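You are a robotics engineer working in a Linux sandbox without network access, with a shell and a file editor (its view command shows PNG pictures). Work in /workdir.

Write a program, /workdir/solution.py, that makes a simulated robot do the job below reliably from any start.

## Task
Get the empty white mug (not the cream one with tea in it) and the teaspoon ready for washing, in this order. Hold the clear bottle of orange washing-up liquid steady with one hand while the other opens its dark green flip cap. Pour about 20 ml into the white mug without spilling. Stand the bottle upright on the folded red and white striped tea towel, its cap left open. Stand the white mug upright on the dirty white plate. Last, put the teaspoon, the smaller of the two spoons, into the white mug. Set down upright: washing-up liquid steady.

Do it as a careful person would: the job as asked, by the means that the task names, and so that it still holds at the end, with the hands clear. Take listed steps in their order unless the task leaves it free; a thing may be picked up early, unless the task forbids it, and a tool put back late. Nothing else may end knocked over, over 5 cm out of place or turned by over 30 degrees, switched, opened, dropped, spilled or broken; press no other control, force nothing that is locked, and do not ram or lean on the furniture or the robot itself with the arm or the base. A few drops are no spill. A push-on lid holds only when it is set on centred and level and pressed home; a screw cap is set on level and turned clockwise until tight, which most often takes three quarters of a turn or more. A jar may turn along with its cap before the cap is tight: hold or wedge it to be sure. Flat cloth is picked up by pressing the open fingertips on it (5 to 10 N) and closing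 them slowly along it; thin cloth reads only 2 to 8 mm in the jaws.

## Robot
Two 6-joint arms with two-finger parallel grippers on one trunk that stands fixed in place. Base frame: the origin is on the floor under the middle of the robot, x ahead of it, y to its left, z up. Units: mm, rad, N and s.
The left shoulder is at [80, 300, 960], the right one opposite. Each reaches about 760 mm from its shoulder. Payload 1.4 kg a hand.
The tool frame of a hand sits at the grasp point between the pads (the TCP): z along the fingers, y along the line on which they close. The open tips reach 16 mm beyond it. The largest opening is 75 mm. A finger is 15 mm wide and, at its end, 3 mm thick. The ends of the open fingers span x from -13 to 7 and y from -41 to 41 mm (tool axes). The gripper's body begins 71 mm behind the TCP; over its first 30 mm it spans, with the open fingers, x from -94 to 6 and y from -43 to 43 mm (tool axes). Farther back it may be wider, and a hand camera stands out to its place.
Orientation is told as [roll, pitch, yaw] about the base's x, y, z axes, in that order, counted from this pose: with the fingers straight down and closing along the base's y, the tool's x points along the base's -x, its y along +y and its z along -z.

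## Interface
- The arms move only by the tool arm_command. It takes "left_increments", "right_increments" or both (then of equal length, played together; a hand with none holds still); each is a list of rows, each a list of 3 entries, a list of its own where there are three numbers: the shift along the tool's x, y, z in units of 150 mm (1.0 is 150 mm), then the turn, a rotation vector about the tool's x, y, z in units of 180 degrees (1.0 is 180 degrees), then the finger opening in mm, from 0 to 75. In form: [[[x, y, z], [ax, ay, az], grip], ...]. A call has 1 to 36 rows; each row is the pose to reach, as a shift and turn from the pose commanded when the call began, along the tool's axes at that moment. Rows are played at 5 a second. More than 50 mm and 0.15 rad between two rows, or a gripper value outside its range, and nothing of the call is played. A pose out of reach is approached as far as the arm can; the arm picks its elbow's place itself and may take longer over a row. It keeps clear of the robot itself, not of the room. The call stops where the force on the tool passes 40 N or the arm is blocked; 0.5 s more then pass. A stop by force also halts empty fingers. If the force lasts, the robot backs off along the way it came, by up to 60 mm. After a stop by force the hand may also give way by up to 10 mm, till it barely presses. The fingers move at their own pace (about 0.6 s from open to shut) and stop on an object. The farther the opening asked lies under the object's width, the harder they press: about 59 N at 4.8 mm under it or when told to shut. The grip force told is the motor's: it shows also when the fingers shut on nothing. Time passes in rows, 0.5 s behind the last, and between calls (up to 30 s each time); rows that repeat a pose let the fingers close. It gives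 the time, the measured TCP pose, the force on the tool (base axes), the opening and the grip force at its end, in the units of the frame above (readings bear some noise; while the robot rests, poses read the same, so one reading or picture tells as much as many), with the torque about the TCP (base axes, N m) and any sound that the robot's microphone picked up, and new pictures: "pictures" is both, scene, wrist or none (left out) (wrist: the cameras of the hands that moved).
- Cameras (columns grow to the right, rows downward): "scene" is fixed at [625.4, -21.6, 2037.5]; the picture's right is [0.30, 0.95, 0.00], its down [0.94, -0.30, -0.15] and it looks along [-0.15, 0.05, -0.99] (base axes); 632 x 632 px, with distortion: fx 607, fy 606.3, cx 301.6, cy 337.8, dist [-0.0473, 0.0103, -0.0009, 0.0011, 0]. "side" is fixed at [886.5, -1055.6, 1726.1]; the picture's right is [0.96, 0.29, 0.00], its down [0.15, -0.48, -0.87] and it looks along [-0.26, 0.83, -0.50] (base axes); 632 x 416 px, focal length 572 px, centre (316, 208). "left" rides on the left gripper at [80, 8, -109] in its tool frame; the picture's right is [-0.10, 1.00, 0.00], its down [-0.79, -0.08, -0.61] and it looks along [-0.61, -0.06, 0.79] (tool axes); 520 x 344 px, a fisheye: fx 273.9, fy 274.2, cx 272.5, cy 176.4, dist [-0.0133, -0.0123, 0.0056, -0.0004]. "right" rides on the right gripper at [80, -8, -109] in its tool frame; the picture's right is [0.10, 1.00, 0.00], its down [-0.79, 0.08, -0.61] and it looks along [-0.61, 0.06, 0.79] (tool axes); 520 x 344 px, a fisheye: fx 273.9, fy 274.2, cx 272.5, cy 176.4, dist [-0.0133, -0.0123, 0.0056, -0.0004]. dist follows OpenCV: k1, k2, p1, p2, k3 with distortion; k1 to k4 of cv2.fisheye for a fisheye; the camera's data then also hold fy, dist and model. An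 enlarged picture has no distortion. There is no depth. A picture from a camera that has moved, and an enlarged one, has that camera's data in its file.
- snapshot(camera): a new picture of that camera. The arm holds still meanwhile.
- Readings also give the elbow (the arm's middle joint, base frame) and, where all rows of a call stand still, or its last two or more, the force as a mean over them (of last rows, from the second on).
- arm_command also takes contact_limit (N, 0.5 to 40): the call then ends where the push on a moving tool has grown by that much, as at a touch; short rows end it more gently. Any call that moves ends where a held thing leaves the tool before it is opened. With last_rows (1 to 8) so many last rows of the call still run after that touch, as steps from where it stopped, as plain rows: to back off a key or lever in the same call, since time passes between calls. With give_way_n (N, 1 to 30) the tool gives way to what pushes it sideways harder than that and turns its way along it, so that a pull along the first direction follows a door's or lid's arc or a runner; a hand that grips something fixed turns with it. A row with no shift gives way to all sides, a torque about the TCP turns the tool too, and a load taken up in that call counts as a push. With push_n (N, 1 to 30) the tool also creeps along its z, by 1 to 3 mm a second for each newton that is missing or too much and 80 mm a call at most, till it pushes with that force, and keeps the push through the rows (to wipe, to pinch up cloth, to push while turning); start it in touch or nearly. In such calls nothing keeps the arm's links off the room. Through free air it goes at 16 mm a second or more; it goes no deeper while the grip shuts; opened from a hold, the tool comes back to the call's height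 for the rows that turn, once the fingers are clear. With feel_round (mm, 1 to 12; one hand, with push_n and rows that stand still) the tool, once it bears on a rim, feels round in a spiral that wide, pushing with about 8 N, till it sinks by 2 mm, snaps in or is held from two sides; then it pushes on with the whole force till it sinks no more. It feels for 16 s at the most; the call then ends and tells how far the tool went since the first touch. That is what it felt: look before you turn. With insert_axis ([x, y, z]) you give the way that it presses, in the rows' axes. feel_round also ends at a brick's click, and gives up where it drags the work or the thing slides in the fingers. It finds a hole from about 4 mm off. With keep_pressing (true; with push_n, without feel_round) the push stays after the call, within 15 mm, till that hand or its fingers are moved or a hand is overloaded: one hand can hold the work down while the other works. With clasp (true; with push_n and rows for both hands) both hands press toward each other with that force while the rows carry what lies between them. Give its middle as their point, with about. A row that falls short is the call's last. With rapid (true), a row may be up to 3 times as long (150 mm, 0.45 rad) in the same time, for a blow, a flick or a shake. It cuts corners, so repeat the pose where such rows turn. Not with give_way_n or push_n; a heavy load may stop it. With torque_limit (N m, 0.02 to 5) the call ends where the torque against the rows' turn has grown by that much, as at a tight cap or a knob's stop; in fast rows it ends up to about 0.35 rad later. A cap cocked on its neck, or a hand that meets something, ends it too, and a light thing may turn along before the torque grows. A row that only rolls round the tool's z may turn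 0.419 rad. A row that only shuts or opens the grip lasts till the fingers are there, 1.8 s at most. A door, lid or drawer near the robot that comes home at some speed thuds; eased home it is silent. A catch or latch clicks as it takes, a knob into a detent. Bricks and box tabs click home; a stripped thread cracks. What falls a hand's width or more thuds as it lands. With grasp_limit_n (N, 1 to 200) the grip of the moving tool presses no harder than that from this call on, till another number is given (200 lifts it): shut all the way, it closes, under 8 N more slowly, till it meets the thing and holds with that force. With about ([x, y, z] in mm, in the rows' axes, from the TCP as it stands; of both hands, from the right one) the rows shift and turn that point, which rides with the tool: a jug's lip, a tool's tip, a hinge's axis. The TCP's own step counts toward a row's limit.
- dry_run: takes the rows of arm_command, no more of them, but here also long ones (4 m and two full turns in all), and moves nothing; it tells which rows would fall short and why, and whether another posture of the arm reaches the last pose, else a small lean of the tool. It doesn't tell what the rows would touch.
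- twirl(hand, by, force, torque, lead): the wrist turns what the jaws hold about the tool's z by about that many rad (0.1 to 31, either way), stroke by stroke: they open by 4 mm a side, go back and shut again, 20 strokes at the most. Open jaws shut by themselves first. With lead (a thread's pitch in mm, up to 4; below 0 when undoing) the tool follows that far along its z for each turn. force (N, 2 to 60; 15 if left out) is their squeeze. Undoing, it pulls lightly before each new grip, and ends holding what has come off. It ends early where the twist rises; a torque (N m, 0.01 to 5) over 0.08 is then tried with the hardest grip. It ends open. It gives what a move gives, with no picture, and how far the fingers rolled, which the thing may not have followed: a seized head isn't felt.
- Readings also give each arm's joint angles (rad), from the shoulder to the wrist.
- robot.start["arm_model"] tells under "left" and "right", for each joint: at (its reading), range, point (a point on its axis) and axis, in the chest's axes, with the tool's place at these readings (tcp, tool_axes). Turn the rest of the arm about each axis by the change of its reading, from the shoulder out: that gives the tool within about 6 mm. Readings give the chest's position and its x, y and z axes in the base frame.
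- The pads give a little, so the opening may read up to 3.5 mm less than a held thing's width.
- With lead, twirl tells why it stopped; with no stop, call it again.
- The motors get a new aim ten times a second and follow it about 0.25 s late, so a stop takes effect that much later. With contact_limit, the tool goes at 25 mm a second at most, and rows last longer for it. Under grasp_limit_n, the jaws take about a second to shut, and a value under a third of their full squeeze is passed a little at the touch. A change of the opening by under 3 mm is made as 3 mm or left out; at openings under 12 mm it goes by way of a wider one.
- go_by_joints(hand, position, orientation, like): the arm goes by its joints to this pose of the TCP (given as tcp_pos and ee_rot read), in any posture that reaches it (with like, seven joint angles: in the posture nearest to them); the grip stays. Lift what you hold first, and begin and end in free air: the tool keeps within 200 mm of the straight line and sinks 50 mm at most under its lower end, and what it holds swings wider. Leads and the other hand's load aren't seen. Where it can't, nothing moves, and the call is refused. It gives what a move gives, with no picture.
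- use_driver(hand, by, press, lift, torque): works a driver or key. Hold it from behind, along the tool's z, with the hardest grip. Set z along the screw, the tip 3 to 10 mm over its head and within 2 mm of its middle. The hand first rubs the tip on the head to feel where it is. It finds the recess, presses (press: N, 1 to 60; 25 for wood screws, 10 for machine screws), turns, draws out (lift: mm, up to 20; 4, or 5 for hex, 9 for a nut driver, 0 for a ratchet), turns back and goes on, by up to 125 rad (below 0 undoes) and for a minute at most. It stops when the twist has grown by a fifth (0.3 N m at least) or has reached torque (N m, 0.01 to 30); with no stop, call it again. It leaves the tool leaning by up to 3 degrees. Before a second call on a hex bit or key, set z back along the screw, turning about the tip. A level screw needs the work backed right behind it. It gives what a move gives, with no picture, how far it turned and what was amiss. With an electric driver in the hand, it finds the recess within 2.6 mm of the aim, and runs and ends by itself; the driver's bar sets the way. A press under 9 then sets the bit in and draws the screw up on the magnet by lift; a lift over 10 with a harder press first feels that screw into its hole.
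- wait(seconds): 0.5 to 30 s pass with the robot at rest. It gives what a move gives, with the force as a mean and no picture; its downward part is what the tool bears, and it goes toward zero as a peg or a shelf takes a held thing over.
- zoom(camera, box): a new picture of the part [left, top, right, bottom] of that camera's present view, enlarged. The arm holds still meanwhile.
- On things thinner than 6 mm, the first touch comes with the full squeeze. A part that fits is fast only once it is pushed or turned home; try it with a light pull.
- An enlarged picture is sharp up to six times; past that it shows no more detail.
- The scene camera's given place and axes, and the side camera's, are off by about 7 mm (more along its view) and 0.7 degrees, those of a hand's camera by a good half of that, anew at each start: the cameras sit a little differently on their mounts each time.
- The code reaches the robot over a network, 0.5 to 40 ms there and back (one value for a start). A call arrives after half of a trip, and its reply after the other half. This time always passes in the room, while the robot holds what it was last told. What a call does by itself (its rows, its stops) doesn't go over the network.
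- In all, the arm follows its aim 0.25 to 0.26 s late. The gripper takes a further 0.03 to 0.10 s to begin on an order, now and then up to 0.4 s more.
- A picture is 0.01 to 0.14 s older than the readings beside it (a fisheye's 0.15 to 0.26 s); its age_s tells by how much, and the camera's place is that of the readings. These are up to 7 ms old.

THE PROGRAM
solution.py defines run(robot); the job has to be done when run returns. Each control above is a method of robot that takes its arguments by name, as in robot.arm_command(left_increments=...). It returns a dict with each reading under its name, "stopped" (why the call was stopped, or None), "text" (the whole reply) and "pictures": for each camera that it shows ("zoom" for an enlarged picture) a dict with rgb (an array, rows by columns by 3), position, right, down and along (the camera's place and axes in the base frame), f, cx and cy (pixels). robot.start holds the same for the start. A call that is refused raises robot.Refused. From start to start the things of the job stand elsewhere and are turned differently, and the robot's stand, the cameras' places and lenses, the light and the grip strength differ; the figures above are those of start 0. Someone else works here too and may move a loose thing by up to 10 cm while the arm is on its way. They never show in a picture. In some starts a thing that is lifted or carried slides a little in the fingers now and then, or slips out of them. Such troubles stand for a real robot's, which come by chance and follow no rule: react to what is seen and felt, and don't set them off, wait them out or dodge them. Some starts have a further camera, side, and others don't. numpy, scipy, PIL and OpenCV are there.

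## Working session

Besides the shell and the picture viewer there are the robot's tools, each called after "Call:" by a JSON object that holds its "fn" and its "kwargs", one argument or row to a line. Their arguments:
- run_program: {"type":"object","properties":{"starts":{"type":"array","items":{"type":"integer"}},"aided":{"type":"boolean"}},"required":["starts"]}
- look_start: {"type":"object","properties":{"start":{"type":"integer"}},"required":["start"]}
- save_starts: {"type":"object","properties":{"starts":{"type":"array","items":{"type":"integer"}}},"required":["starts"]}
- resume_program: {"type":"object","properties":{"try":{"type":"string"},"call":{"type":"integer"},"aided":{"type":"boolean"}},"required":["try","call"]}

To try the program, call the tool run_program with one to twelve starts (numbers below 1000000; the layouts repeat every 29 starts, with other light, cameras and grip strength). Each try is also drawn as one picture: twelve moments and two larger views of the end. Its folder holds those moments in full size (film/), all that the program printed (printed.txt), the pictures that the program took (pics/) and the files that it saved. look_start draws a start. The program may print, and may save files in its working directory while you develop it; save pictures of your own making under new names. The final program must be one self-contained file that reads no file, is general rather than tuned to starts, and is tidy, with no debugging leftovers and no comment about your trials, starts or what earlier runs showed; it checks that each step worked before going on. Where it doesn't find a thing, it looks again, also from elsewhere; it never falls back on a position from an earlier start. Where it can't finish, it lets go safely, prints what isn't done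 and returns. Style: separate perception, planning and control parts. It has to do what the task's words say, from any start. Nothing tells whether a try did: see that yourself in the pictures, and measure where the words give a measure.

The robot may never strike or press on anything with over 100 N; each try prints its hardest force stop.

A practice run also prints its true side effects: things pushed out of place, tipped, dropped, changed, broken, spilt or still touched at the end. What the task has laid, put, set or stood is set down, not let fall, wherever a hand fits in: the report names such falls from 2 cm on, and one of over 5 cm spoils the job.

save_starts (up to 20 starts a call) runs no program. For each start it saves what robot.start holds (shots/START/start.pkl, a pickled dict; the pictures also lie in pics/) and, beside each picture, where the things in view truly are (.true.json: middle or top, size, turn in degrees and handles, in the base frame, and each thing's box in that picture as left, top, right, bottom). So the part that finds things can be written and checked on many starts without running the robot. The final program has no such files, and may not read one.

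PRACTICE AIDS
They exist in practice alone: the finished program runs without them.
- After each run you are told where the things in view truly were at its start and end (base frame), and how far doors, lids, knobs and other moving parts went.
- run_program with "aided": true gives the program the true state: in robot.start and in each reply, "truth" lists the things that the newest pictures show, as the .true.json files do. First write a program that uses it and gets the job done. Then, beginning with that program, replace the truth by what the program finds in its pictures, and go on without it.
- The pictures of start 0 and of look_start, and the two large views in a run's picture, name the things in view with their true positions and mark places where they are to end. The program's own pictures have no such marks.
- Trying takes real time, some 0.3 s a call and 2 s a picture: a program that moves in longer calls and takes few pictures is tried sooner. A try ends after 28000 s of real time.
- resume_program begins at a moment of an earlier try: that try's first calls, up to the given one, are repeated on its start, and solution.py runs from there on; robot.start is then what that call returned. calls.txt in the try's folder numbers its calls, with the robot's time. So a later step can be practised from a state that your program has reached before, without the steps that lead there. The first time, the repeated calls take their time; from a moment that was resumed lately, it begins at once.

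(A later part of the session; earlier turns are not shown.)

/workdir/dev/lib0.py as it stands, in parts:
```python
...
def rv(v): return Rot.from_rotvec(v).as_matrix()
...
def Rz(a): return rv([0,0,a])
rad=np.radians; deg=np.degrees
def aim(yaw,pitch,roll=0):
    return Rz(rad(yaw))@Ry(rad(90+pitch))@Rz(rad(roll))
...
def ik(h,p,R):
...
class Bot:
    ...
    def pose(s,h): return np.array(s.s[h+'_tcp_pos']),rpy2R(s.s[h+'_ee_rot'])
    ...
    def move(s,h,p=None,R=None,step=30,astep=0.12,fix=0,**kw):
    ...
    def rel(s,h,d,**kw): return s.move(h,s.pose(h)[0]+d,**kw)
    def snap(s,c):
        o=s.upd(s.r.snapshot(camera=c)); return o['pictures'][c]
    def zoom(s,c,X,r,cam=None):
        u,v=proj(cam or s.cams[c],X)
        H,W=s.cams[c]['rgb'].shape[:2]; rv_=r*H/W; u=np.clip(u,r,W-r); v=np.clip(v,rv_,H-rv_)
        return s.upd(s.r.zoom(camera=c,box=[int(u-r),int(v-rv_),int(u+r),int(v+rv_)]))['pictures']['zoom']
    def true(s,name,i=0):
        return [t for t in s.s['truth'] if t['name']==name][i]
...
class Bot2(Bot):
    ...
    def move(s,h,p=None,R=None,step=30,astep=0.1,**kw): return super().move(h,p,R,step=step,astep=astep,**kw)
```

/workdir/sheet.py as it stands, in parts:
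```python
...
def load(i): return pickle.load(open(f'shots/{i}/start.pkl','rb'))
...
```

View /workdir/view/a.png

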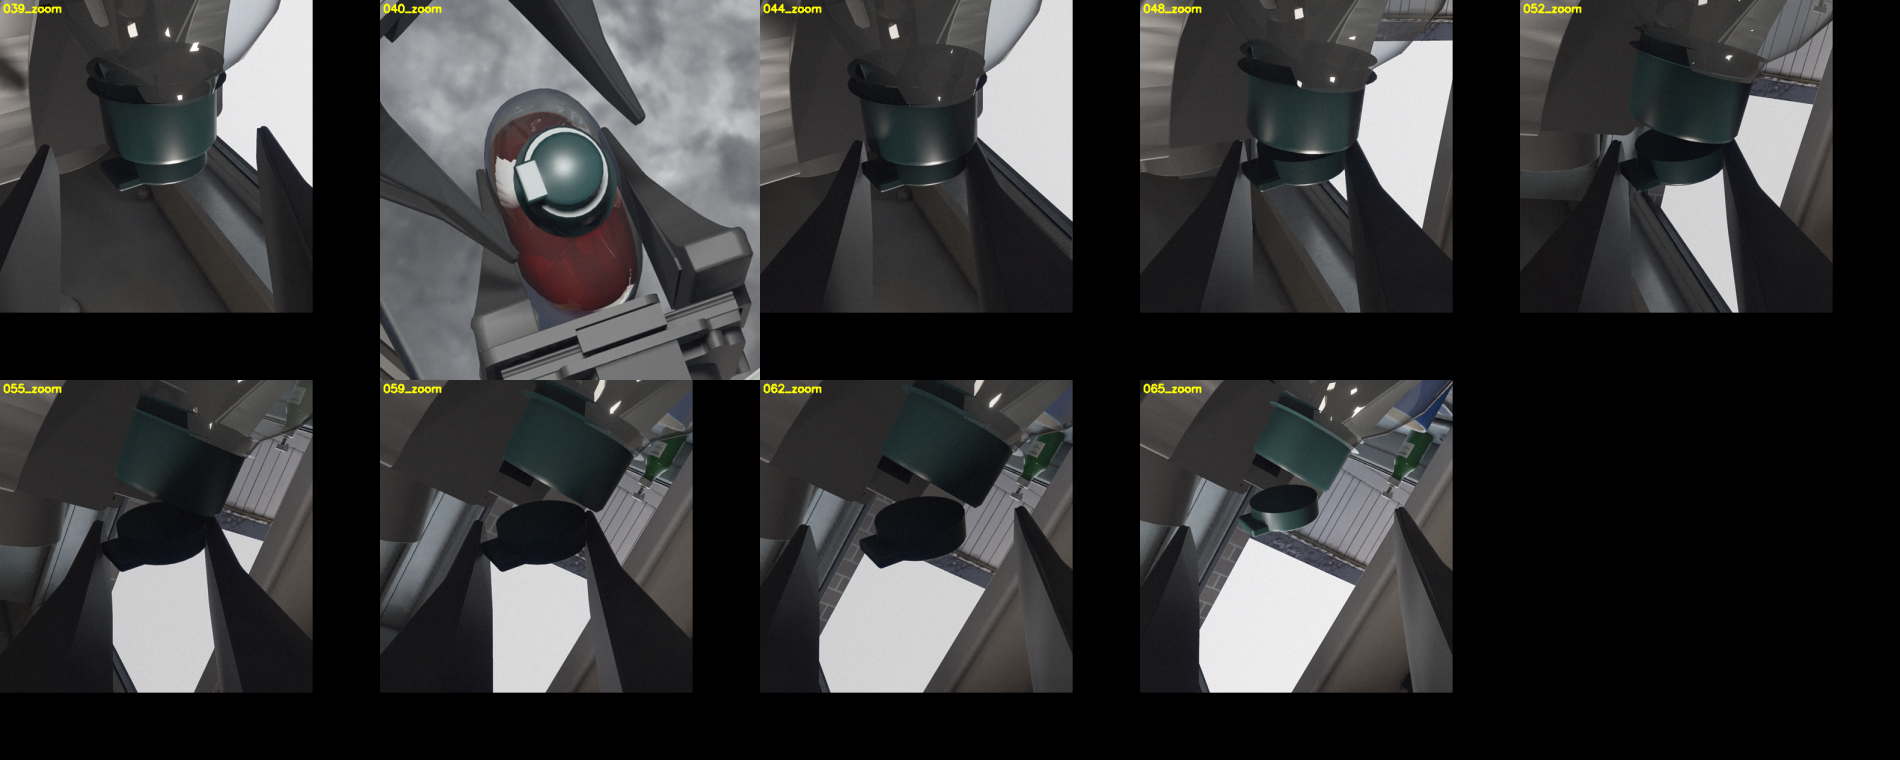

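```bash
cd /workdir; ls; ls dev runs; cat dev/lib0.py; cat dev/e3.py; cat runs/013_start14/calls.txt | tail -50
```

```text
dev
pics
pics.py
runs
sheet.py
shots
solution.py
start0
view
dev:
e1.py
e2.py
e3.py
e4.py
lib0.py

runs:
002_start0
003_start0
004_start0
005_start14
006_start14
007_start14
008_start14
009_start14
009_start16
010_start14
011_start14
012_start14
013_start14
import numpy as np, cv2, json, pickle, time
from scipy.spatial.transform import Rotation as Rot
np.set_printoptions(precision=2,suppress=True,linewidth=160)
D=np.diag([-1.,1,-1])
def rpy2R(r): return Rot.from_euler('xyz',r).as_matrix()@D
def R2rpy(R): return Rot.from_matrix(R@D).as_euler('xyz')
def rv(v): return Rot.from_rotvec(v).as_matrix()
def lg(R): return Rot.from_matrix(R).as_rotvec()
def Rx(a): return rv([a,0,0])
def Ry(a): return rv([0,a,0])
def Rz(a): return rv([0,0,a])
rad=np.radians; deg=np.degrees
def aim(yaw,pitch,roll=0):
    return Rz(rad(yaw))@Ry(rad(90+pitch))@Rz(rad(roll))
SG={'left':-1,'right':1}
LIM=np.array([[-2.58309, 3.01942], [-1.53589, 2.05949], [0.03491, 3.05433], [-1.53589, 1.53589], [0.03491, 3.10669], [-2.05949, 2.05949]])
L1,L2,A2,L3=264.,252.24,0.2402,73.9
TO=np.array([43.8,0,166.4])
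def fk(h,q):
    s=SG[h]; q1,q2,q4,q5,q6,q7=q
    B=Rz(s*q1); o=np.array([60,-s*300,960.])
    u=lambda a:B@np.array([np.sin(a),0,np.cos(a)])
    sh=o+B@[20,0,0]; el=sh+L1*u(q2); w5=el+L2*u(q2+q4-A2); W=w5+L3*u(q2+q4+q5)
    R=B@Ry(q2+q4+q5)@Rx(s*(q6-np.pi/2))@Rz(s*q7)
    return W+R@TO,R,[sh,el,w5,W]
def ik(h,p,R):
    s=SG[h]; W=p-R@TO-np.array([60,-s*300,960.])
    az=np.arctan2(W[1],W[0]); M=Rz(-az)@R
    f6=-np.arcsin(M[1,2]); th=np.arctan2(M[0,2],M[2,2])%(2*np.pi); f7=np.arctan2(M[1,0],M[1,1])
    x=np.hypot(W[0],W[1])-20-L3*np.sin(th); z=W[2]-L3*np.cos(th); d=np.hypot(x,z)
    c=(d*d-L1*L1-L2*L2)/(2*L1*L2); e=np.arccos(np.clip(c,-1,1))
    q2=np.arctan2(x,z)-np.arctan2(L2*np.sin(e),L1+L2*np.cos(e)); q4=e+A2
    q=np.array([s*az,q2,q4,th-q2-q4,np.pi/2+s*f6,s*f7])
    m=min((q-LIM[:,0]).min(),(LIM[:,1]-q).min())
    return q,m,L1+L2-d
def proj(c,X):
    d=np.asarray(X,float)-c['position']; x,y,z=d@c['right'],d@c['down'],d@c['along']
    if c.get('model')=='fisheye':
        r=np.hypot(x,y)+1e-9; t=np.arctan2(r,z); k=c['dist']; t=t*(1+k[0]*t**2+k[1]*t**4+k[2]*t**6+k[3]*t**8); x,y=x*t/r,y*t/r
    else:
        x,y=x/z,y/z
        if c.get('model')=='radial':
            k=c['dist']; r=x*x+y*y; g=1+k[0]*r+k[1]*r*r+k[4]*r**3
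            x,y=x*g+2*k[2]*x*y+k[3]*(r+2*x*x),y*g+k[2]*(r+2*y*y)+2*k[3]*x*y
    return np.stack([c['cx']+c['f']*x,c['cy']+c.get('fy',c['f'])*y],-1)
class Bot:
    def __init__(s,robot):
        s.r=robot; s.s=dict(robot.start); s.grip={h:(75 if s.s[h+'_opening']>70 else 0) for h in SG}; s.cams=dict(robot.start.get('pictures',{})); s.log=[]
    def upd(s,o):
        s.s.update({k:v for k,v in o.items() if k!='pictures'}); s.cams.update({k:v for k,v in o.get('pictures',{}).items()})
        if o.get('stopped'): print('STOP',o['stopped'])
        return o
    def pose(s,h): return np.array(s.s[h+'_tcp_pos']),rpy2R(s.s[h+'_ee_rot'])
    def q(s,h): return np.delete(np.array(s.s[h+'_joint angles']),2)
    def path(s,h,poses,grip=None,hold=0,**kw):
        if grip is not None: s.grip[h]=grip
        p0,R0=s.pose(h); pp,RR=p0,R0
        poses=list(poses)+[poses[-1]]*hold
        for i in range(0,len(poses),36):
            rows=[[(RR.T@(p-pp)/150).tolist(),(lg(RR.T@R)/np.pi).tolist(),float(s.grip[h])] for p,R in poses[i:i+36]]
            o=s.upd(s.r.arm_command(**{h+'_increments':rows},**kw))
            pp,RR=poses[min(i+35,len(poses)-1)]
            if o['stopped']: break
        return o
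    def move(s,h,p=None,R=None,step=30,astep=0.12,fix=0,**kw):
        for it in range(1+fix):
            p0,R0=s.pose(h); p=p0 if p is None else np.array(p,float); R=R0 if R is None else R
            w=lg(R0.T@R); n=int(max(np.linalg.norm(p-p0)/step,np.linalg.norm(w)/astep))+1
            if it and np.linalg.norm(p-p0)<0.7 and np.linalg.norm(w)<0.006: break
            o=s.path(h,[(p0+(p-p0)*k/n,R0@rv(w*k/n)) for k in range(1,n+1)],**kw)
            p1,R1=s.pose(h)
            print(f"{s.s['t']:.1f} {h} ->",p,'err',p1-p,deg(lg(R1@R.T)),'F',s.s[h+'_force'],'op',s.s[h+'_opening'],s.s[h+'_gripper_force'])
            if o['stopped']: break
        return o
    def rel(s,h,d,**kw): return s.move(h,s.pose(h)[0]+d,**kw)
    def snap(s,c):
        o=s.upd(s.r.snapshot(camera=c)); return o['pictures'][c]
    def zoom(s,c,X,r,cam=None):
        u,v=proj(cam or s.cams[c],X)
        H,W=s.cams[c]['rgb'].shape[:2]; rv_=r*H/W; u=np.clip(u,r,W-r); v=np.clip(v,rv_,H-rv_)
        return s.upd(s.r.zoom(camera=c,box=[int(u-r),int(v-rv_),int(u+r),int(v+rv_)]))['pictures']['zoom']
    def true(s,name,i=0):
        return [t for t in s.s['truth'] if t['name']==name][i]
DB=np.array([4,9,8,9,6,6])*1e-3
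class Bot2(Bot):
    def __init__(s,robot):
        super().__init__(robot); s.cmd={h:s.pose(h) for h in SG}; s.bias={h:np.zeros(6) for h in SG}
    def play(s,h,poses,grip=None,hold=0,learn=True,**kw):
        if grip is not None: s.grip[h]=grip
        q=ik(h,*s.pose(h))[0]; q0=q; sg=np.zeros(6); ref=q.copy(); C=[]
        for p,R in poses:
            q,m,r=ik(h,p,R)
            if m<0 or r<0: print('UNREACH',m,r)
            mv=np.abs(q-ref)>0.0015; sg[mv]=np.sign(q-ref)[mv]; ref[mv]=q[mv]
            C.append(fk(h,q+s.bias[h]+DB*sg)[:2])
        C+=[C[-1]]*hold
        for i in range(0,len(C),36):
            pp,RR=s.cmd[h]
            rows=[[(RR.T@(p-pp)/150).tolist(),(lg(RR.T@R)/np.pi).tolist(),float(s.grip[h])] for p,R in C[i:i+36]]
            o=s.upd(s.r.arm_command(**{h+'_increments':rows},**kw)); s.cmd[h]=C[i:i+36][-1]
            if o['stopped']: s.cmd[h]=s.pose(h); return o
        if learn: s.bias[h]+=0.6*(q-ik(h,*s.pose(h))[0])*(sg!=0)
        return o
    def path(s,h,poses,**kw): return s.play(h,poses,**kw)
    def fingers(s,h,g,n=4,**kw):
        s.grip[h]=g; o=s.upd(s.r.arm_command(**{h+'_increments':[[[0,0,0],[0,0,0],float(g)]]*n},**kw)); print('  grip',h,g,'->',s.s[h+'_opening'],s.s[h+'_gripper_force'],s.s[h+'_tcp_pos']); return o
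    def move(s,h,p=None,R=None,step=30,astep=0.1,**kw): return super().move(h,p,R,step=step,astep=astep,**kw)
def run(robot):
    b=Bot2(robot); b.grip['right']=0
    b.snap('left'); b.snap('scene'); 
    h='left'; up=np.array([0,0,1.])
    def show(z=True):
        if z: b.zoom(h,b.pose(h)[0]+b.pose(h)[1]@[0,0,10],80,cam=b.snap(h))
        t=b.true('washing-up liquid bottle'); print('   lid',b.true('flip lid')['now'],t['centre'],t['tilt'],t['yaw'],b.s['right_force'],b.s['right_tcp_pos'],b.s['left_wrist_torque'],b.s['left_force'])
    b.rel(h,[-40,100,30]); b.move(h,[470,80,1150],aim(-65,5))
    b.fingers('right',0,grasp_limit_n=200)
    b.rel('right',up*25,learn=False); show(False); b.move('right',[480,-40,1055],aim(80,3),learn=False); show(False); b.move('right',[480,-40,1025],aim(80,5),learn=False); show(False)
    L=b.true('flip lid'); piv=np.array(L['pivot']); ax=np.array(L['axis']); ax/=np.linalg.norm(ax); C=np.array(L['centre'])
    for yaw,pitch in ((-70,5),):
        R=aim(yaw,pitch); f=Rz(rad(yaw))[:,0]
        P=C+f*10+up*0-R@[7,0,16]
        b.fingers(h,60); b.move(h,P-f*40+up*10,R)
        b.move(h,P,R,fix=3); show(); b.zoom('scene',C,40)
        b.fingers(h,0); show()
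        p0,R0=b.pose(h)
        for a in (5,10,15,20,30,40):
            Q=rv(ax*rad(a)); b.move(h,piv+Q@(p0-piv),Q@R0,learn=False); show(a%10==0)
        o=b.fingers(h,60); show(); b.rel(h,-f*50); show()
7 10.2 s snapshot
8 12.3 s arm_command
9 13.0 s arm_command
10 13.0 s snapshot
11 13.1 s zoom
12 16.2 s arm_command
13 16.2 s snapshot
14 16.3 s zoom
15 20.0 s arm_command
16 20.7 s arm_command
17 20.7 s snapshot
18 20.8 s snapshot
19 22.1 s arm_command
20 25.8 s arm_command
21 27.2 s arm_command
22 27.9 s arm_command
23 29.8 s arm_command
24 30.6 s arm_command
25 32.1 s arm_command
26 33.2 s arm_command
27 34.1 s arm_command
28 34.9 s arm_command
29 35.6 s arm_command
30 36.3 s arm_command
31 36.4 s snapshot
32 36.4 s zoom
33 36.4 s zoom
34 38.1 s arm_command
35 38.2 s snapshot
36 38.2 s zoom
37 39.0 s arm_command
38 39.7 s arm_command
39 39.8 s snapshot
40 39.8 s zoom
41 40.5 s arm_command
42 41.2 s arm_command
43 41.3 s snapshot
44 41.3 s zoom
45 42.2 s arm_command
46 42.2 s snapshot
47 42.3 s zoom
48 43.2 s arm_command
49 43.2 s snapshot
50 43.3 s zoom
51 45.2 s arm_command
52 45.2 s snapshot
53 45.3 s zoom
54 46.3 s arm_command
55 46.3 s snapshot
56 46.4 s zoom
```

```bash
cd /workdir; cat runs/013_start14/printed.txt | tail -50; ls runs/013_start14; cat shots/14/pics/000_scene.true.json | python3 -c "
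import json,sys
d=json.load(sys.stdin)
for t in (d if isinstance(d,list) else d.get('things',d)): print(t)
"
```

```text
22.1 left -> [ 439.    99.7 1173.8] err [ 3.2 -1.7  3.4] [-0.31 -0.81 -0.63] F [2.6, -2.7, 2.3] op 75.0 0.0
25.8 left -> [ 470.   80. 1150.] err [ 1.2 -2.1 -0.2] [ 0.13 -0.23  0.24] F [-3.3, 0.6, -1.2] op 75.0 0.0
  grip right 0 -> 44.6 57.2 [530.9, -36.4, 1029.1]
27.9 right -> [ 530.9  -36.4 1054.1] err [ -0.9  -0.4 -22.4] [-1.25  2.96  0.13] F [-0.5, -0.4, -7.3] op 44.6 56.7
   lid -0.0 [516.0, -43.0, 1008.0] 3 -134.0 [-0.5, -0.4, -7.3] [530.0, -36.8, 1031.7] [0.04, 0.07, 0.03] [-2.9, -0.7, -2.2]
29.8 right -> [ 480.  -40. 1055.] err [ -2.7   0.6 -22.1] [-1.16  3.7   0.12] F [-5.0, -1.3, -2.8] op 44.6 56.2
   lid -0.0 [467.0, -46.0, 1008.0] 3 -99.0 [-5.0, -1.3, -2.8] [477.3, -39.4, 1032.9] [0.02, 0.01, 0.07] [-2.8, 0.3, -1.3]
30.6 right -> [ 480.  -40. 1025.] err [-4.3  3.6  6.3] [0.57 0.33 1.17] F [1.5, -0.5, 4.1] op 44.6 56.7
   lid -0.0 [467.0, -44.0, 1007.0] 1 -98.0 [1.5, -0.5, 4.1] [475.7, -36.4, 1031.3] [0.02, 0.03, 0.01] [-2.8, 0.2, -0.4]
  grip left 60 -> 60.1 0.0 [471.9, 77.5, 1151.3]
33.2 left -> [ 449.5    -0.4  1136.37] err [ 0.9  -1.8   0.33] [ 0.4   0.17 -0.07] F [-6.8, 2.2, -2.8] op 60.1 0.1
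34.1 left -> [ 463.18  -37.99 1126.37] err [-0.08  0.19  1.73] [ 0.03  0.01 -0.3 ] F [-3.4, 3.9, -1.7] op 60.1 0.1
34.9 left -> [ 463.18  -37.99 1126.37] err [0.42 0.29 2.63] [-0.32 -0.62 -0.21] F [4.2, -2.1, 2.6] op 60.1 0.2
35.6 left -> [ 463.18  -37.99 1126.37] err [0.42 0.19 0.63] [-0.02 -0.19  0.21] F [2.2, 0.2, 0.0] op 60.1 0.0
36.3 left -> [ 463.18  -37.99 1126.37] err [-0.78  0.59 -1.97] [ 0.33  0.5  -0.11] F [-0.7, 0.6, -0.7] op 60.1 0.0
   lid -0.0 [467.0, -44.0, 1007.0] 1 -98.0 [-1.0, -0.2, 4.4] [475.4, -36.3, 1031.3] [-0.08, -0.04, 0.0] [-0.7, 0.6, -0.7]
  grip left 0 -> 28.8 57.1 [462.7, -37.0, 1124.5]
   lid 0.0 [467.0, -44.0, 1007.0] 1 -98.0 [-0.9, -0.9, 4.2] [475.5, -36.3, 1031.3] [0.03, -0.02, 0.13] [0.5, 0.4, -0.6]
39.0 left -> [ 463.6   -37.1  1126.05] err [ 0.8   1.4  -0.25] [ 0.05 -0.47  0.17] F [-8.5, 4.0, 0.7] op 28.8 56.6
   lid 4.5 [467.0, -44.0, 1007.0] 1 -97.0 [-0.4, -1.8, 3.7] [475.3, -36.3, 1031.3] [-0.22, -0.16, -0.07] [-8.5, 4.0, 0.7]
39.7 left -> [ 464.62  -37.22 1127.51] err [ 0.18  0.92 -0.21] [ 0.06 -0.47  0.14] F [-4.1, 1.8, -2.7] op 28.8 56.4
   lid 9.6 [467.0, -44.0, 1007.0] 1 -97.0 [0.9, -1.1, 3.1] [475.2, -36.2, 1031.4] [-0.06, -0.14, 0.02] [-4.1, 1.8, -2.7]
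40.5 left -> [ 465.77  -37.36 1128.88] err [-0.47  0.56  0.22] [ 0.09 -0.4   0.1 ] F [-5.0, 2.0, -3.7] op 28.8 57.2
   lid 14.7 [467.0, -44.0, 1007.0] 1 -97.0 [-1.9, -1.4, 4.7] [475.0, -36.2, 1031.2] [0.02, -0.19, -0.07] [-5.0, 2.0, -3.7]
41.2 left -> [ 467.04  -37.51 1130.15] err [-0.14  0.91  0.35] [ 0.14 -0.34  0.12] F [-5.5, 2.2, -3.1] op 28.8 57.1
   lid 20.0 [467.0, -44.0, 1007.0] 1 -97.0 [-0.9, -0.9, 5.5] [475.0, -36.2, 1031.2] [-0.09, -0.18, -0.02] [-5.5, 2.2, -3.1]
42.2 left -> [ 469.86  -37.86 1132.32] err [0.04 1.36 1.18] [ 0.17 -0.5   0.23] F [-6.7, 1.8, -4.9] op 28.8 56.7
   lid 30.7 [467.0, -44.0, 1007.0] 1 -97.0 [-0.6, -0.2, 3.8] [475.0, -36.3, 1031.2] [-0.12, -0.21, 0.0] [-6.7, 1.8, -4.9]
43.2 left -> [ 473.02  -38.26 1133.96] err [0.38 0.66 1.54] [ 0.39 -0.77  0.43] F [-10.4, 2.8, -6.3] op 28.8 57.1
   lid 41.3 [467.0, -44.0, 1007.0] 1 -97.0 [-0.3, 0.5, 3.4] [475.1, -36.3, 1031.2] [-0.03, -0.17, 0.09] [-10.4, 2.8, -6.3]
  grip left 60 -> 59.8 0.1 [473.5, -38.1, 1136.9]
   lid 41.3 [467.0, -44.0, 1007.0] 1 -97.0 [-0.4, -0.8, 4.6] [475.2, -36.3, 1031.2] [-0.01, -0.02, 0.01] [0.0, -0.3, -0.2]
46.3 left -> [ 456.4     8.88 1136.9 ] err [ 1.7   0.32 -3.  ] [0.42 0.54 0.3 ] F [-3.1, 0.0, -3.2] op 59.8 0.1
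   lid 41.3 [467.0, -44.0, 1007.0] 1 -97.0 [-0.8, -1.2, 4.2] [475.1, -36.1, 1031.2] [0.0, -0.04, 0.08] [-3.1, 0.0, -3.2]
calls.txt
film
film.png
pics
printed.txt
solution.py
{'name': 'washing-up liquid bottle', 'centre': [520.0, -44.0, 1007.0], 'size': [82.0, 46.0, 214.0], 'yaw': -134.0, 'tilt': 0, 'foot_top_z': [900.0, 1113.0], 'box': [327, 349, 362, 409]}
{'name': 'flip lid', 'centre': [519.0, -43.0, 1118.0], 'handles': [[509.0, -34.0, 1120.0]], 'moves': 'turns', 'axis': [0.69, 0.72, 0.0], 'pivot': [530.0, -53.0, 1114.0], 'now': -0.0, 'shut_open': [0.0, 150.0], 'box': [338, 358, 357, 374]}
{'name': 'mug', 'centre': [485.0, 294.0, 947.0], 'size': [116.0, 78.0, 95.0], 'yaw': -163.0, 'tilt': 0, 'foot_top_z': [900.0, 995.0], 'handles': [[434.0, 278.0, 955.0]], 'box': [221, 211, 272, 266]}
{'name': 'folded tea towel', 'centre': [777.0, -106.0, 908.0], 'size': [158.0, 164.0, 17.0], 'yaw': -33.0, 'tilt': 0, 'foot_top_z': [899.0, 917.0], 'box': [428, 314, 508, 398]}
{'name': 'side plate', 'centre': [530.0, -220.0, 910.0], 'size': [200.0, 197.0, 20.0], 'yaw': -90.0, 'tilt': 0, 'foot_top_z': [900.0, 920.0], 'box': [338, 413, 444, 522]}
{'name': 'teaspoon', 'centre': [467.0, -366.0, 907.0], 'size': [140.0, 29.0, 14.0], 'yaw': 173.0, 'tilt': 0, 'foot_top_z': [900.0, 914.0], 'handles': [[486.0, -368.0, 907.0]], 'box': [364, 538, 434, 573]}
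{'name': 'cutlery drawer', 'centre': [609.0, 50.0, 754.0], 'handles': [[386.0, 50.0, 775.0]], 'moves': 'slides', 'axis': [-1.0, 0.0, 0.0], 'now': 0.0, 'shut_open': [0.0, 400.0], 'box': [255, 365, 277, 408]}
{'name': 'food cupboard door', 'centre': [424.0, -451.0, 503.0], 'handles': [[386.0, -655.0, 723.0]], 'moves': 'turns', 'axis': [0.0, 0.0, -1.0], 'pivot': [417.0, -204.0, 155.0], 'now': 0.0, 'shut_open': [0.0, 100.0]}
```

View /workdir/runs/013_start14/film.png

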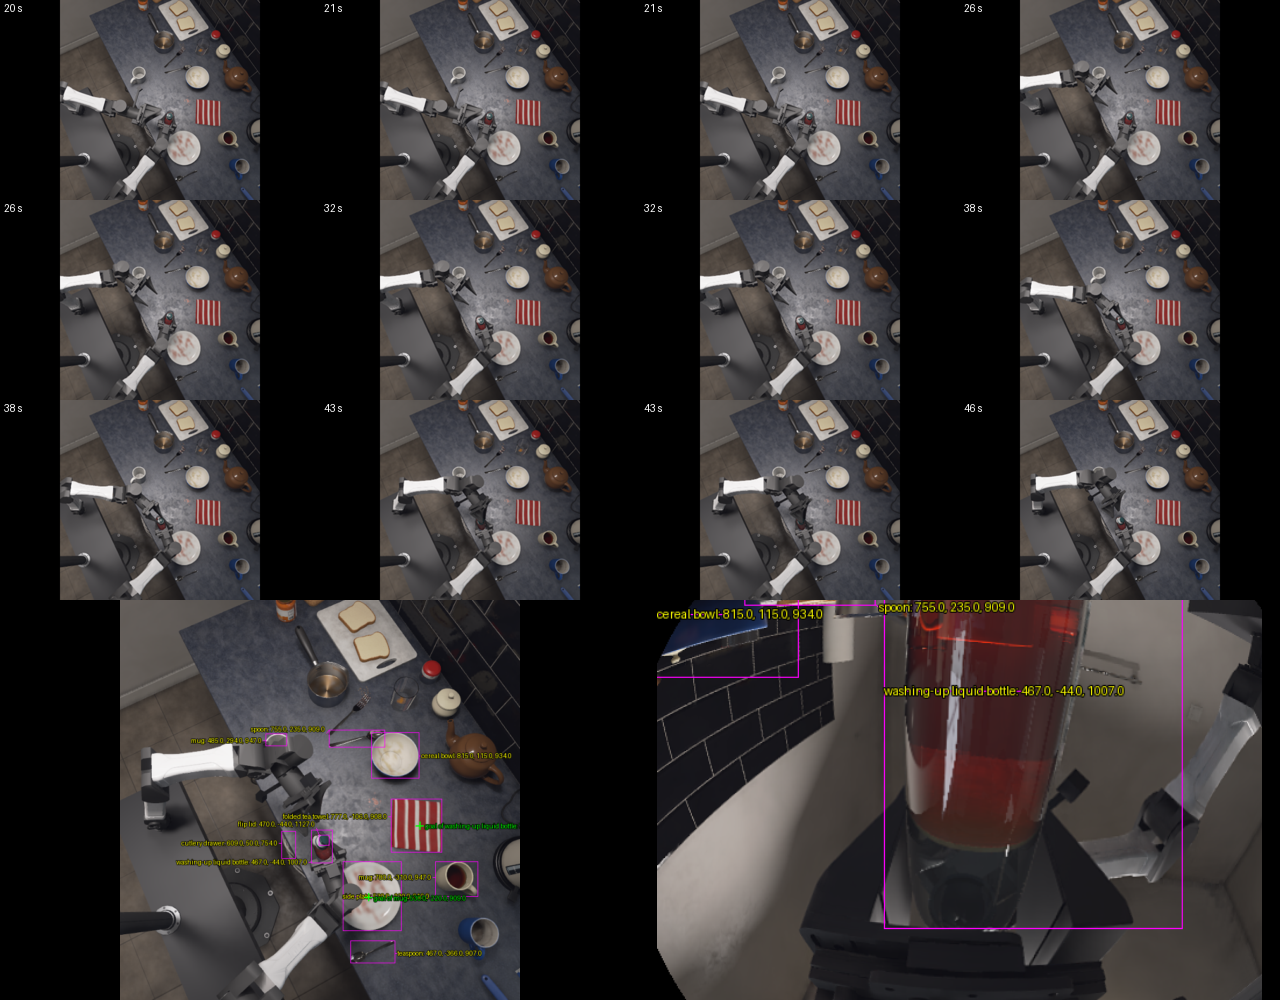

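```bash
cd /workdir; cat > /tmp/t.py <<'E'
exec(open('dev/lib0.py').read())
piv=np.array([481,-46,1114.]); ax=np.array([0.12,0.99,0]); 
p0=np.array([462.7,-37,1124.5]);R0=aim(-70,5)
for a in range(0,160,10):
    Q=rv(ax*rad(a)); p=piv+Q@(p0-piv); R=Q@R0
    q,m,r=ik('left',p,R); print(a,p,q,round(m,2),round(r), 'cam',p+R@[80,8,-109],'body',p+R@[-94,0,-71])
print()
mug=np.array([503,299.5,1020.])
for yaw in (30,40,50,60):
  for t in (0,60,90,110,116):
    R=aim(yaw,5,-t); p=mug-aim(yaw,5,-110)@[-90,0,-12]
    q,m,r=ik('right',p,R); print(yaw,t,p,q,round(m,2),round(r),R@[-1,0,0])
E
python3 /tmp/t.py
```

```text
0 [ 462.7  -37.  1124.5] [ 0.49  0.19  1.73 -0.23  0.84 -0.08] 0.81 137 cam [ 430.69   74.32 1054.3 ] body [ 441.31   21.77 1224.33]
10 [ 464.79  -37.25 1127.67] [ 0.48  0.24  1.59 -0.02  0.82  0.  ] 0.78 112 cam [ 421.4    75.45 1066.36] body [ 460.99   19.38 1230.9 ]
20 [ 467.4   -37.57 1130.44] [0.46 0.31 1.41 0.19 0.79 0.08] 0.76 86 cam [ 414.31   76.31 1079.86] body [ 481.5    16.89 1233.93]
30 [ 470.45  -37.94 1132.7 ] [0.45 0.4  1.21 0.41 0.76 0.14] 0.72 60 cam [ 409.66   76.87 1094.39] body [ 502.23   14.38 1233.35]
40 [ 473.83  -38.35 1134.4 ] [0.44 0.53 0.97 0.65 0.72 0.21] 0.68 34 cam [ 407.57   77.13 1109.51] body [ 522.54   11.92 1229.15]
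50 [ 477.46  -38.79 1135.49] [0.42 0.72 0.6  0.95 0.67 0.26] 0.56 8 cam [ 408.12   77.06 1124.77] body [ 541.82    9.58 1221.48]
60 [ 481.22  -39.24 1135.92] [0.41 0.92 0.24 1.24 0.63 0.31] 0.21 -16 cam [ 411.27   76.68 1139.7 ] body [ 559.49    7.44 1210.56]
70 [ 485.    -39.7  1135.69] [0.4  0.94 0.24 1.35 0.59 0.35] 0.19 -39 cam [ 416.95   75.99 1153.85] body [ 575.02    5.56 1196.72]
80 [ 488.68  -40.15 1134.81] [0.39 0.97 0.24 1.46 0.54 0.38] 0.08 -60 cam [ 424.98   75.02 1166.8 ] body [ 587.93    3.99 1180.38]
90 [ 492.15  -40.57 1133.3 ] [0.38 1.01 0.24 1.58 0.49 0.4 ] -0.04 -79 cam [ 435.11   73.79 1178.16] body [ 597.84    2.79 1162.03]
100 [ 495.31  -40.95 1131.2 ] [0.38 1.05 0.24 1.7  0.45 0.4 ] -0.16 -96 cam [ 447.04   72.34 1187.58] body [ 604.45    1.99 1142.24]
110 [ 498.06  -41.29 1128.58] [0.37 1.09 0.24 1.83 0.41 0.4 ] -0.3 -110 cam [ 460.41   70.72 1194.77] body [ 607.55    1.62 1121.59]
120 [ 500.33  -41.56 1125.53] [0.37 1.13 0.24 1.98 0.36 0.37] -0.44 -123 cam [ 474.81   68.98 1199.52] body [ 607.06    1.68 1100.71]
130 [ 502.03  -41.77 1122.12] [0.36 1.18 0.24 2.15 0.33 0.33] -0.61 -132 cam [ 489.81   67.16 1201.69] body [ 602.98    2.17 1080.23]
140 [ 503.12  -41.9  1118.47] [0.36 1.23 0.24 2.33 0.29 0.25] -0.8 -139 cam [ 504.96   65.32 1201.21] body [ 595.45    3.08 1060.77]
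150 [ 503.57  -41.95 1114.69] [0.36 1.28 0.24 2.55 0.26 0.14] -1.02 -141 cam [ 519.8    63.52 1198.09] body [ 584.68    4.39 1042.93]

30 0 [ 557.96  233.58 1049.62] [ 0.9   1.08  0.61 -0.03  1.95  0.03] 0.57 9 [0.08 0.04 1.  ]
30 60 [ 557.96  233.58 1049.62] [ 0.96  1.22  0.42  0.03  2.01 -1.01] 0.38 2 [-0.4   0.77  0.5 ]
30 90 [ 557.96  233.58 1049.62] [ 0.97  1.2   0.56 -0.09  2.02 -1.53] 0.52 6 [-0.5   0.87  0.  ]
30 110 [ 557.96  233.58 1049.62] [ 0.97  1.17  0.67 -0.17  2.02 -1.88] 0.18 12 [-0.5   0.8  -0.34]
30 116 [ 557.96  233.58 1049.62] [ 0.97  1.16  0.7  -0.2   2.01 -1.98] 0.08 14 [-0.48  0.76 -0.44]
40 0 [ 568.57  244.12 1049.62] [0.85 1.18 0.41 0.07 1.72 0.01] 0.37 2 [0.07 0.06 1.  ]
40 60 [ 568.57  244.12 1049.62] [ 0.92  1.21  0.45  0.    1.79 -1.03] 0.42 3 [-0.52  0.69  0.5 ]
40 90 [ 568.57  244.12 1049.62] [ 0.93  1.17  0.61 -0.12  1.8  -1.55] 0.51 9 [-0.64  0.77  0.  ]
40 110 [ 568.57  244.12 1049.62] [ 0.92  1.15  0.7  -0.19  1.8  -1.9 ] 0.16 14 [-0.63  0.7  -0.34]
40 116 [ 568.57  244.12 1049.62] [ 0.92  1.15  0.72 -0.21  1.79 -2.  ] 0.05 15 [-0.61  0.66 -0.44]
50 0 [ 577.19  256.35 1049.62] [ 0.81  1.27  0.24  0.14  1.51 -0.01] 0.21 -11 [0.06 0.07 1.  ]
50 60 [ 577.19  256.35 1049.62] [ 0.87  1.31  0.24  0.11  1.57 -1.05] 0.21 -2 [-0.64  0.59  0.5 ]
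50 90 [ 577.19  256.35 1049.62] [ 0.88  1.22  0.52 -0.08  1.58 -1.57] 0.48 5 [-0.77  0.64  0.  ]
50 110 [ 577.19  256.35 1049.62] [ 0.88  1.2   0.62 -0.16  1.58 -1.92] 0.14 9 [-0.74  0.58 -0.34]
50 116 [ 577.19  256.35 1049.62] [ 0.87  1.19  0.64 -0.18  1.57 -2.02] 0.04 10 [-0.71  0.55 -0.44]
60 0 [ 583.56  269.89 1049.62] [ 0.77  1.28  0.24  0.14  1.3  -0.02] 0.21 -29 [0.04 0.08 1.  ]
60 60 [ 583.56  269.89 1049.62] [ 0.83  1.32  0.24  0.1   1.35 -1.07] 0.21 -13 [-0.73  0.47  0.5 ]
60 90 [ 583.56  269.89 1049.62] [ 0.84  1.36  0.24  0.06  1.36 -1.59] 0.21 -5 [-0.87  0.5   0.  ]
60 110 [ 583.56  269.89 1049.62] [ 0.83  1.38  0.24  0.04  1.36 -1.94] 0.12 -1 [-0.83  0.44 -0.34]
60 116 [ 583.56  269.89 1049.62] [ 0.83  1.39  0.24  0.03  1.36 -2.04] 0.02 0 [-0.8   0.42 -0.44]
```

```bash
cd /workdir; cat > dev/e5.py <<'E'
def run(robot):
    b=Bot2(robot); b.grip['right']=0; b.grip['left']=60
    b.snap('left'); b.snap('scene'); 
    h='left'; up=np.array([0,0,1.])
    def show(z=True):
        if z: b.zoom(h,b.pose(h)[0]+b.pose(h)[1]@[0,0,10],80,cam=b.snap(h))
        t=b.true('washing-up liquid bottle'); print('   lid',b.true('flip lid')['now'],t['centre'],t['tilt'],t['yaw'],b.s['right_force'],b.s['right_tcp_pos'],b.s['left_wrist_torque'],b.s['left_force'])
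    L=b.true('flip lid'); piv=np.array(L['pivot']); ax=np.array(L['axis']); ax/=np.linalg.norm(ax); t=np.cross(up,ax); print(L,t)
    R=aim(-70,5); f=Rz(rad(-70))[:,0]
    P=piv+t*14+f*12+up*14-R@[7,0,16]
    b.move(h,P,R,fix=1); show()
    for d in (20,30,40,50,60,70):
        b.move(h,P-t*d,R); show()
    b.rel(h,up*20-f*50); b.move(h,[330,330,1200],aim(0,5)); b.zoom('scene',piv,40)
    for x in b.s['truth']: print(x)
    h='right'
    b.cmd[h]=(b.pose(h)[0]+[0,0,-8],b.pose(h)[1])
    def lq():
        print('   qc-qm',(ik(h,*b.cmd[h])[0]-b.q(h))*1000)
    b.rel(h,up*40,learn=False); lq(); b.rel(h,up*40,fix=2); lq()
    b.move(h,[520,60,1090],aim(50,3),fix=2); lq(); b.snap('scene'); show(False); b.snap('right')
    for x in b.s['truth']: print(x)
E
cat dev/lib0.py dev/e5.py > solution.py
```

```text
(no output)
```

Call:
{"fn": "resume_program", "kwargs": {
  "try": "013_start14",
  "call": 51,
  "aided": true
}}

```text
start 14: the program ran to its end; ended at 64 s after 36 calls; force stops 0; side effects: washing up liquid is still touched; picture: runs/014_start14/film.png
truly, at the start (base frame, mm): washing-up liquid bottle middle [520.0, -44.0, 1007.0], turned -134.0 degrees; flip lid middle [519.0, -43.0, 1118.0], turned to -0.0 degrees (shut 0.0, open 150.0); mug middle [485.0, 294.0, 947.0], turned -163.0 degrees; folded tea towel middle [777.0, -106.0, 908.0], turned -33.0 degrees; side plate middle [530.0, -220.0, 910.0], turned -90.0 degrees; teaspoon middle [467.0, -366.0, 907.0], turned 173.0 degrees; cutlery drawer middle [609.0, 50.0, 754.0], slid to 0.0 (shut 0.0, open 400.0); food cupboard door middle [424.0, -451.0, 503.0], turned to 0.0 degrees (shut 0.0, open 100.0)
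truly, at the end (base frame, mm): washing-up liquid bottle middle [508.0, 55.0, 1057.0], turned -129.0 degrees; flip lid middle [529.0, 37.0, 1169.0], turned to 147.0 degrees (shut 0.0, open 150.0); mug middle [485.0, 294.0, 947.0], turned -163.0 degrees; folded tea towel middle [777.0, -106.0, 908.0], turned -33.0 degrees; side plate middle [530.0, -220.0, 910.0], turned -90.0 degrees; teaspoon middle [467.0, -366.0, 907.0], turned 173.0 degrees; cereal bowl middle [815.0, 115.0, 934.0], turned -90.0 degrees; cutlery drawer middle [609.0, 50.0, 754.0], slid to 0.0 (shut 0.0, open 400.0); spoon middle [755.0, 235.0, 909.0], turned -16.0 degrees; fork middle [775.0, 325.0, 911.0], turned 18.0 degrees
truly, parts that move: flip lid turns from 0 (shut) to 150 (open) degrees: -0 at the start, -0 to 147 on the way, 147 at the end; cutlery drawer slides from 0 (shut) to 400 (open) mm: 0 at the start, 0 to 0 on the way, 0 at the end; food cupboard door turns from 0 (shut) to 100 (open) degrees: 0 at the start, 0 to 0 on the way, 0 at the end
-2.84  5.53 -1.57] F [-1.2, 0.7, -9.7] op 44.6 56.6
59.6 right -> [ 476.7  -37.1 1074.9] err [  5.5  -1.5 -15.9] [-1.78  1.63 -1.82] F [-0.1, -0.6, -6.0] op 44.6 55.9
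60.3 right -> [ 476.7  -37.1 1074.9] err [ 3.2 -1.  -2.9] [-0.61  0.13 -1.23] F [3.7, 0.3, -2.7] op 44.6 56.6
   qc-qm [ -4.55 -46.61  -4.62 -85.24 -53.11  22.3 ]
62.0 right -> [ 520.   60. 1090.] err [ -4.3   1.3 -17.6] [-1.11  2.88  1.18] F [-7.4, -5.9, -4.9] op 44.6 56.5
62.9 right -> [ 520.   60. 1090.] err [ 0.   0.4 -8.4] [-0.78  0.97  0.36] F [-2.9, -2.9, -5.7] op 44.6 56.4
63.6 right -> [ 520.   60. 1090.] err [ 1.2 -0.5 -6.6] [-0.41  0.85 -0.28] F [2.1, 0.8, -5.4] op 44.6 56.4
   qc-qm [   1.42  -68.92   -8.88 -114.16  -16.21   14.22]
   lid 147.0 [508.0, 55.0, 1057.0] 0 -129.0 [2.1, 0.8, -5.4] [521.2, 59.5, 1083.4] [0.03, -0.06, -0.01] [0.4, -0.4, -2.7]
{'name': 'washing-up liquid bottle', 'centre': [508.0, 55.0, 1057.0], 'size': [82.0, 46.0, 214.0], 'yaw': -129.0, 'tilt': 0, 'foot_top_z': [950.0, 1164.0]}
{'name': 'flip lid', 'centre': [529.0, 37.0, 1169.0], 'handles': [[539.0, 29.0, 1175.0]], 'moves': 'turns', 'axis': [0.63, 0.78, 0.01], 'pivot': [518.0, 46.0, 1165.0], 'now': 147.0, 'shut_open': [0.0, 150.0]}
{'name': 'mug', 'centre': [485.0, 294.0, 947.0], 'size': [116.0, 78.0, 95.0], 'yaw': -163.0, 'tilt': 0, 'foot_top_z': [900.0, 995.0], 'handles': [[434.0, 278.0, 955.0]]}
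{'name': 'folded tea towel', 'centre': [777.0, -106.0, 908.0], 'size': [158.0, 164.0, 17.0], 'yaw': -33.0, 'tilt': 0, 'foot_top_z': [899.0, 917.0]}
{'name': 'side plate', 'centre': [530.0, -220.0, 910.0], 'size': [200.0, 197.0, 20.0], 'yaw': -90.0, 'tilt': 0, 'foot_top_z': [900.0, 920.0]}
{'name': 'teaspoon', 'centre': [467.0, -366.0, 907.0], 'size': [140.0, 29.0, 14.0], 'yaw': 173.0, 'tilt': 0, 'foot_top_z': [900.0, 914.0], 'handles': [[486.0, -368.0, 907.0]]}
{'name': 'cereal bowl', 'centre': [815.0, 115.0, 934.0], 'size': [150.0, 148.0, 68.0], 'yaw': -90.0, 'tilt': 0, 'foot_top_z': [900.0, 968.0]}
{'name': 'cutlery drawer', 'centre': [609.0, 50.0, 754.0], 'handles': [[386.0, 50.0, 775.0]], 'moves': 'slides', 'axis': [-1.0, 0.0, 0.0], 'now': 0.0, 'shut_open': [0.0, 400.0]}
{'name': 'spoon', 'centre': [755.0, 235.0, 909.0], 'size': [189.0, 39.0, 18.0], 'yaw': -16.0, 'tilt': 0, 'foot_top_z': [900.0, 918.0], 'handles': [[730.0, 242.0, 908.0]]}
{'name': 'fork', 'centre': [775.0, 325.0, 911.0], 'size': [195.0, 25.0, 22.0], 'yaw': 18.0, 'tilt': 0, 'foot_top_z': [900.0, 922.0], 'handles': [[749.0, 317.0, 907.0]]}
```

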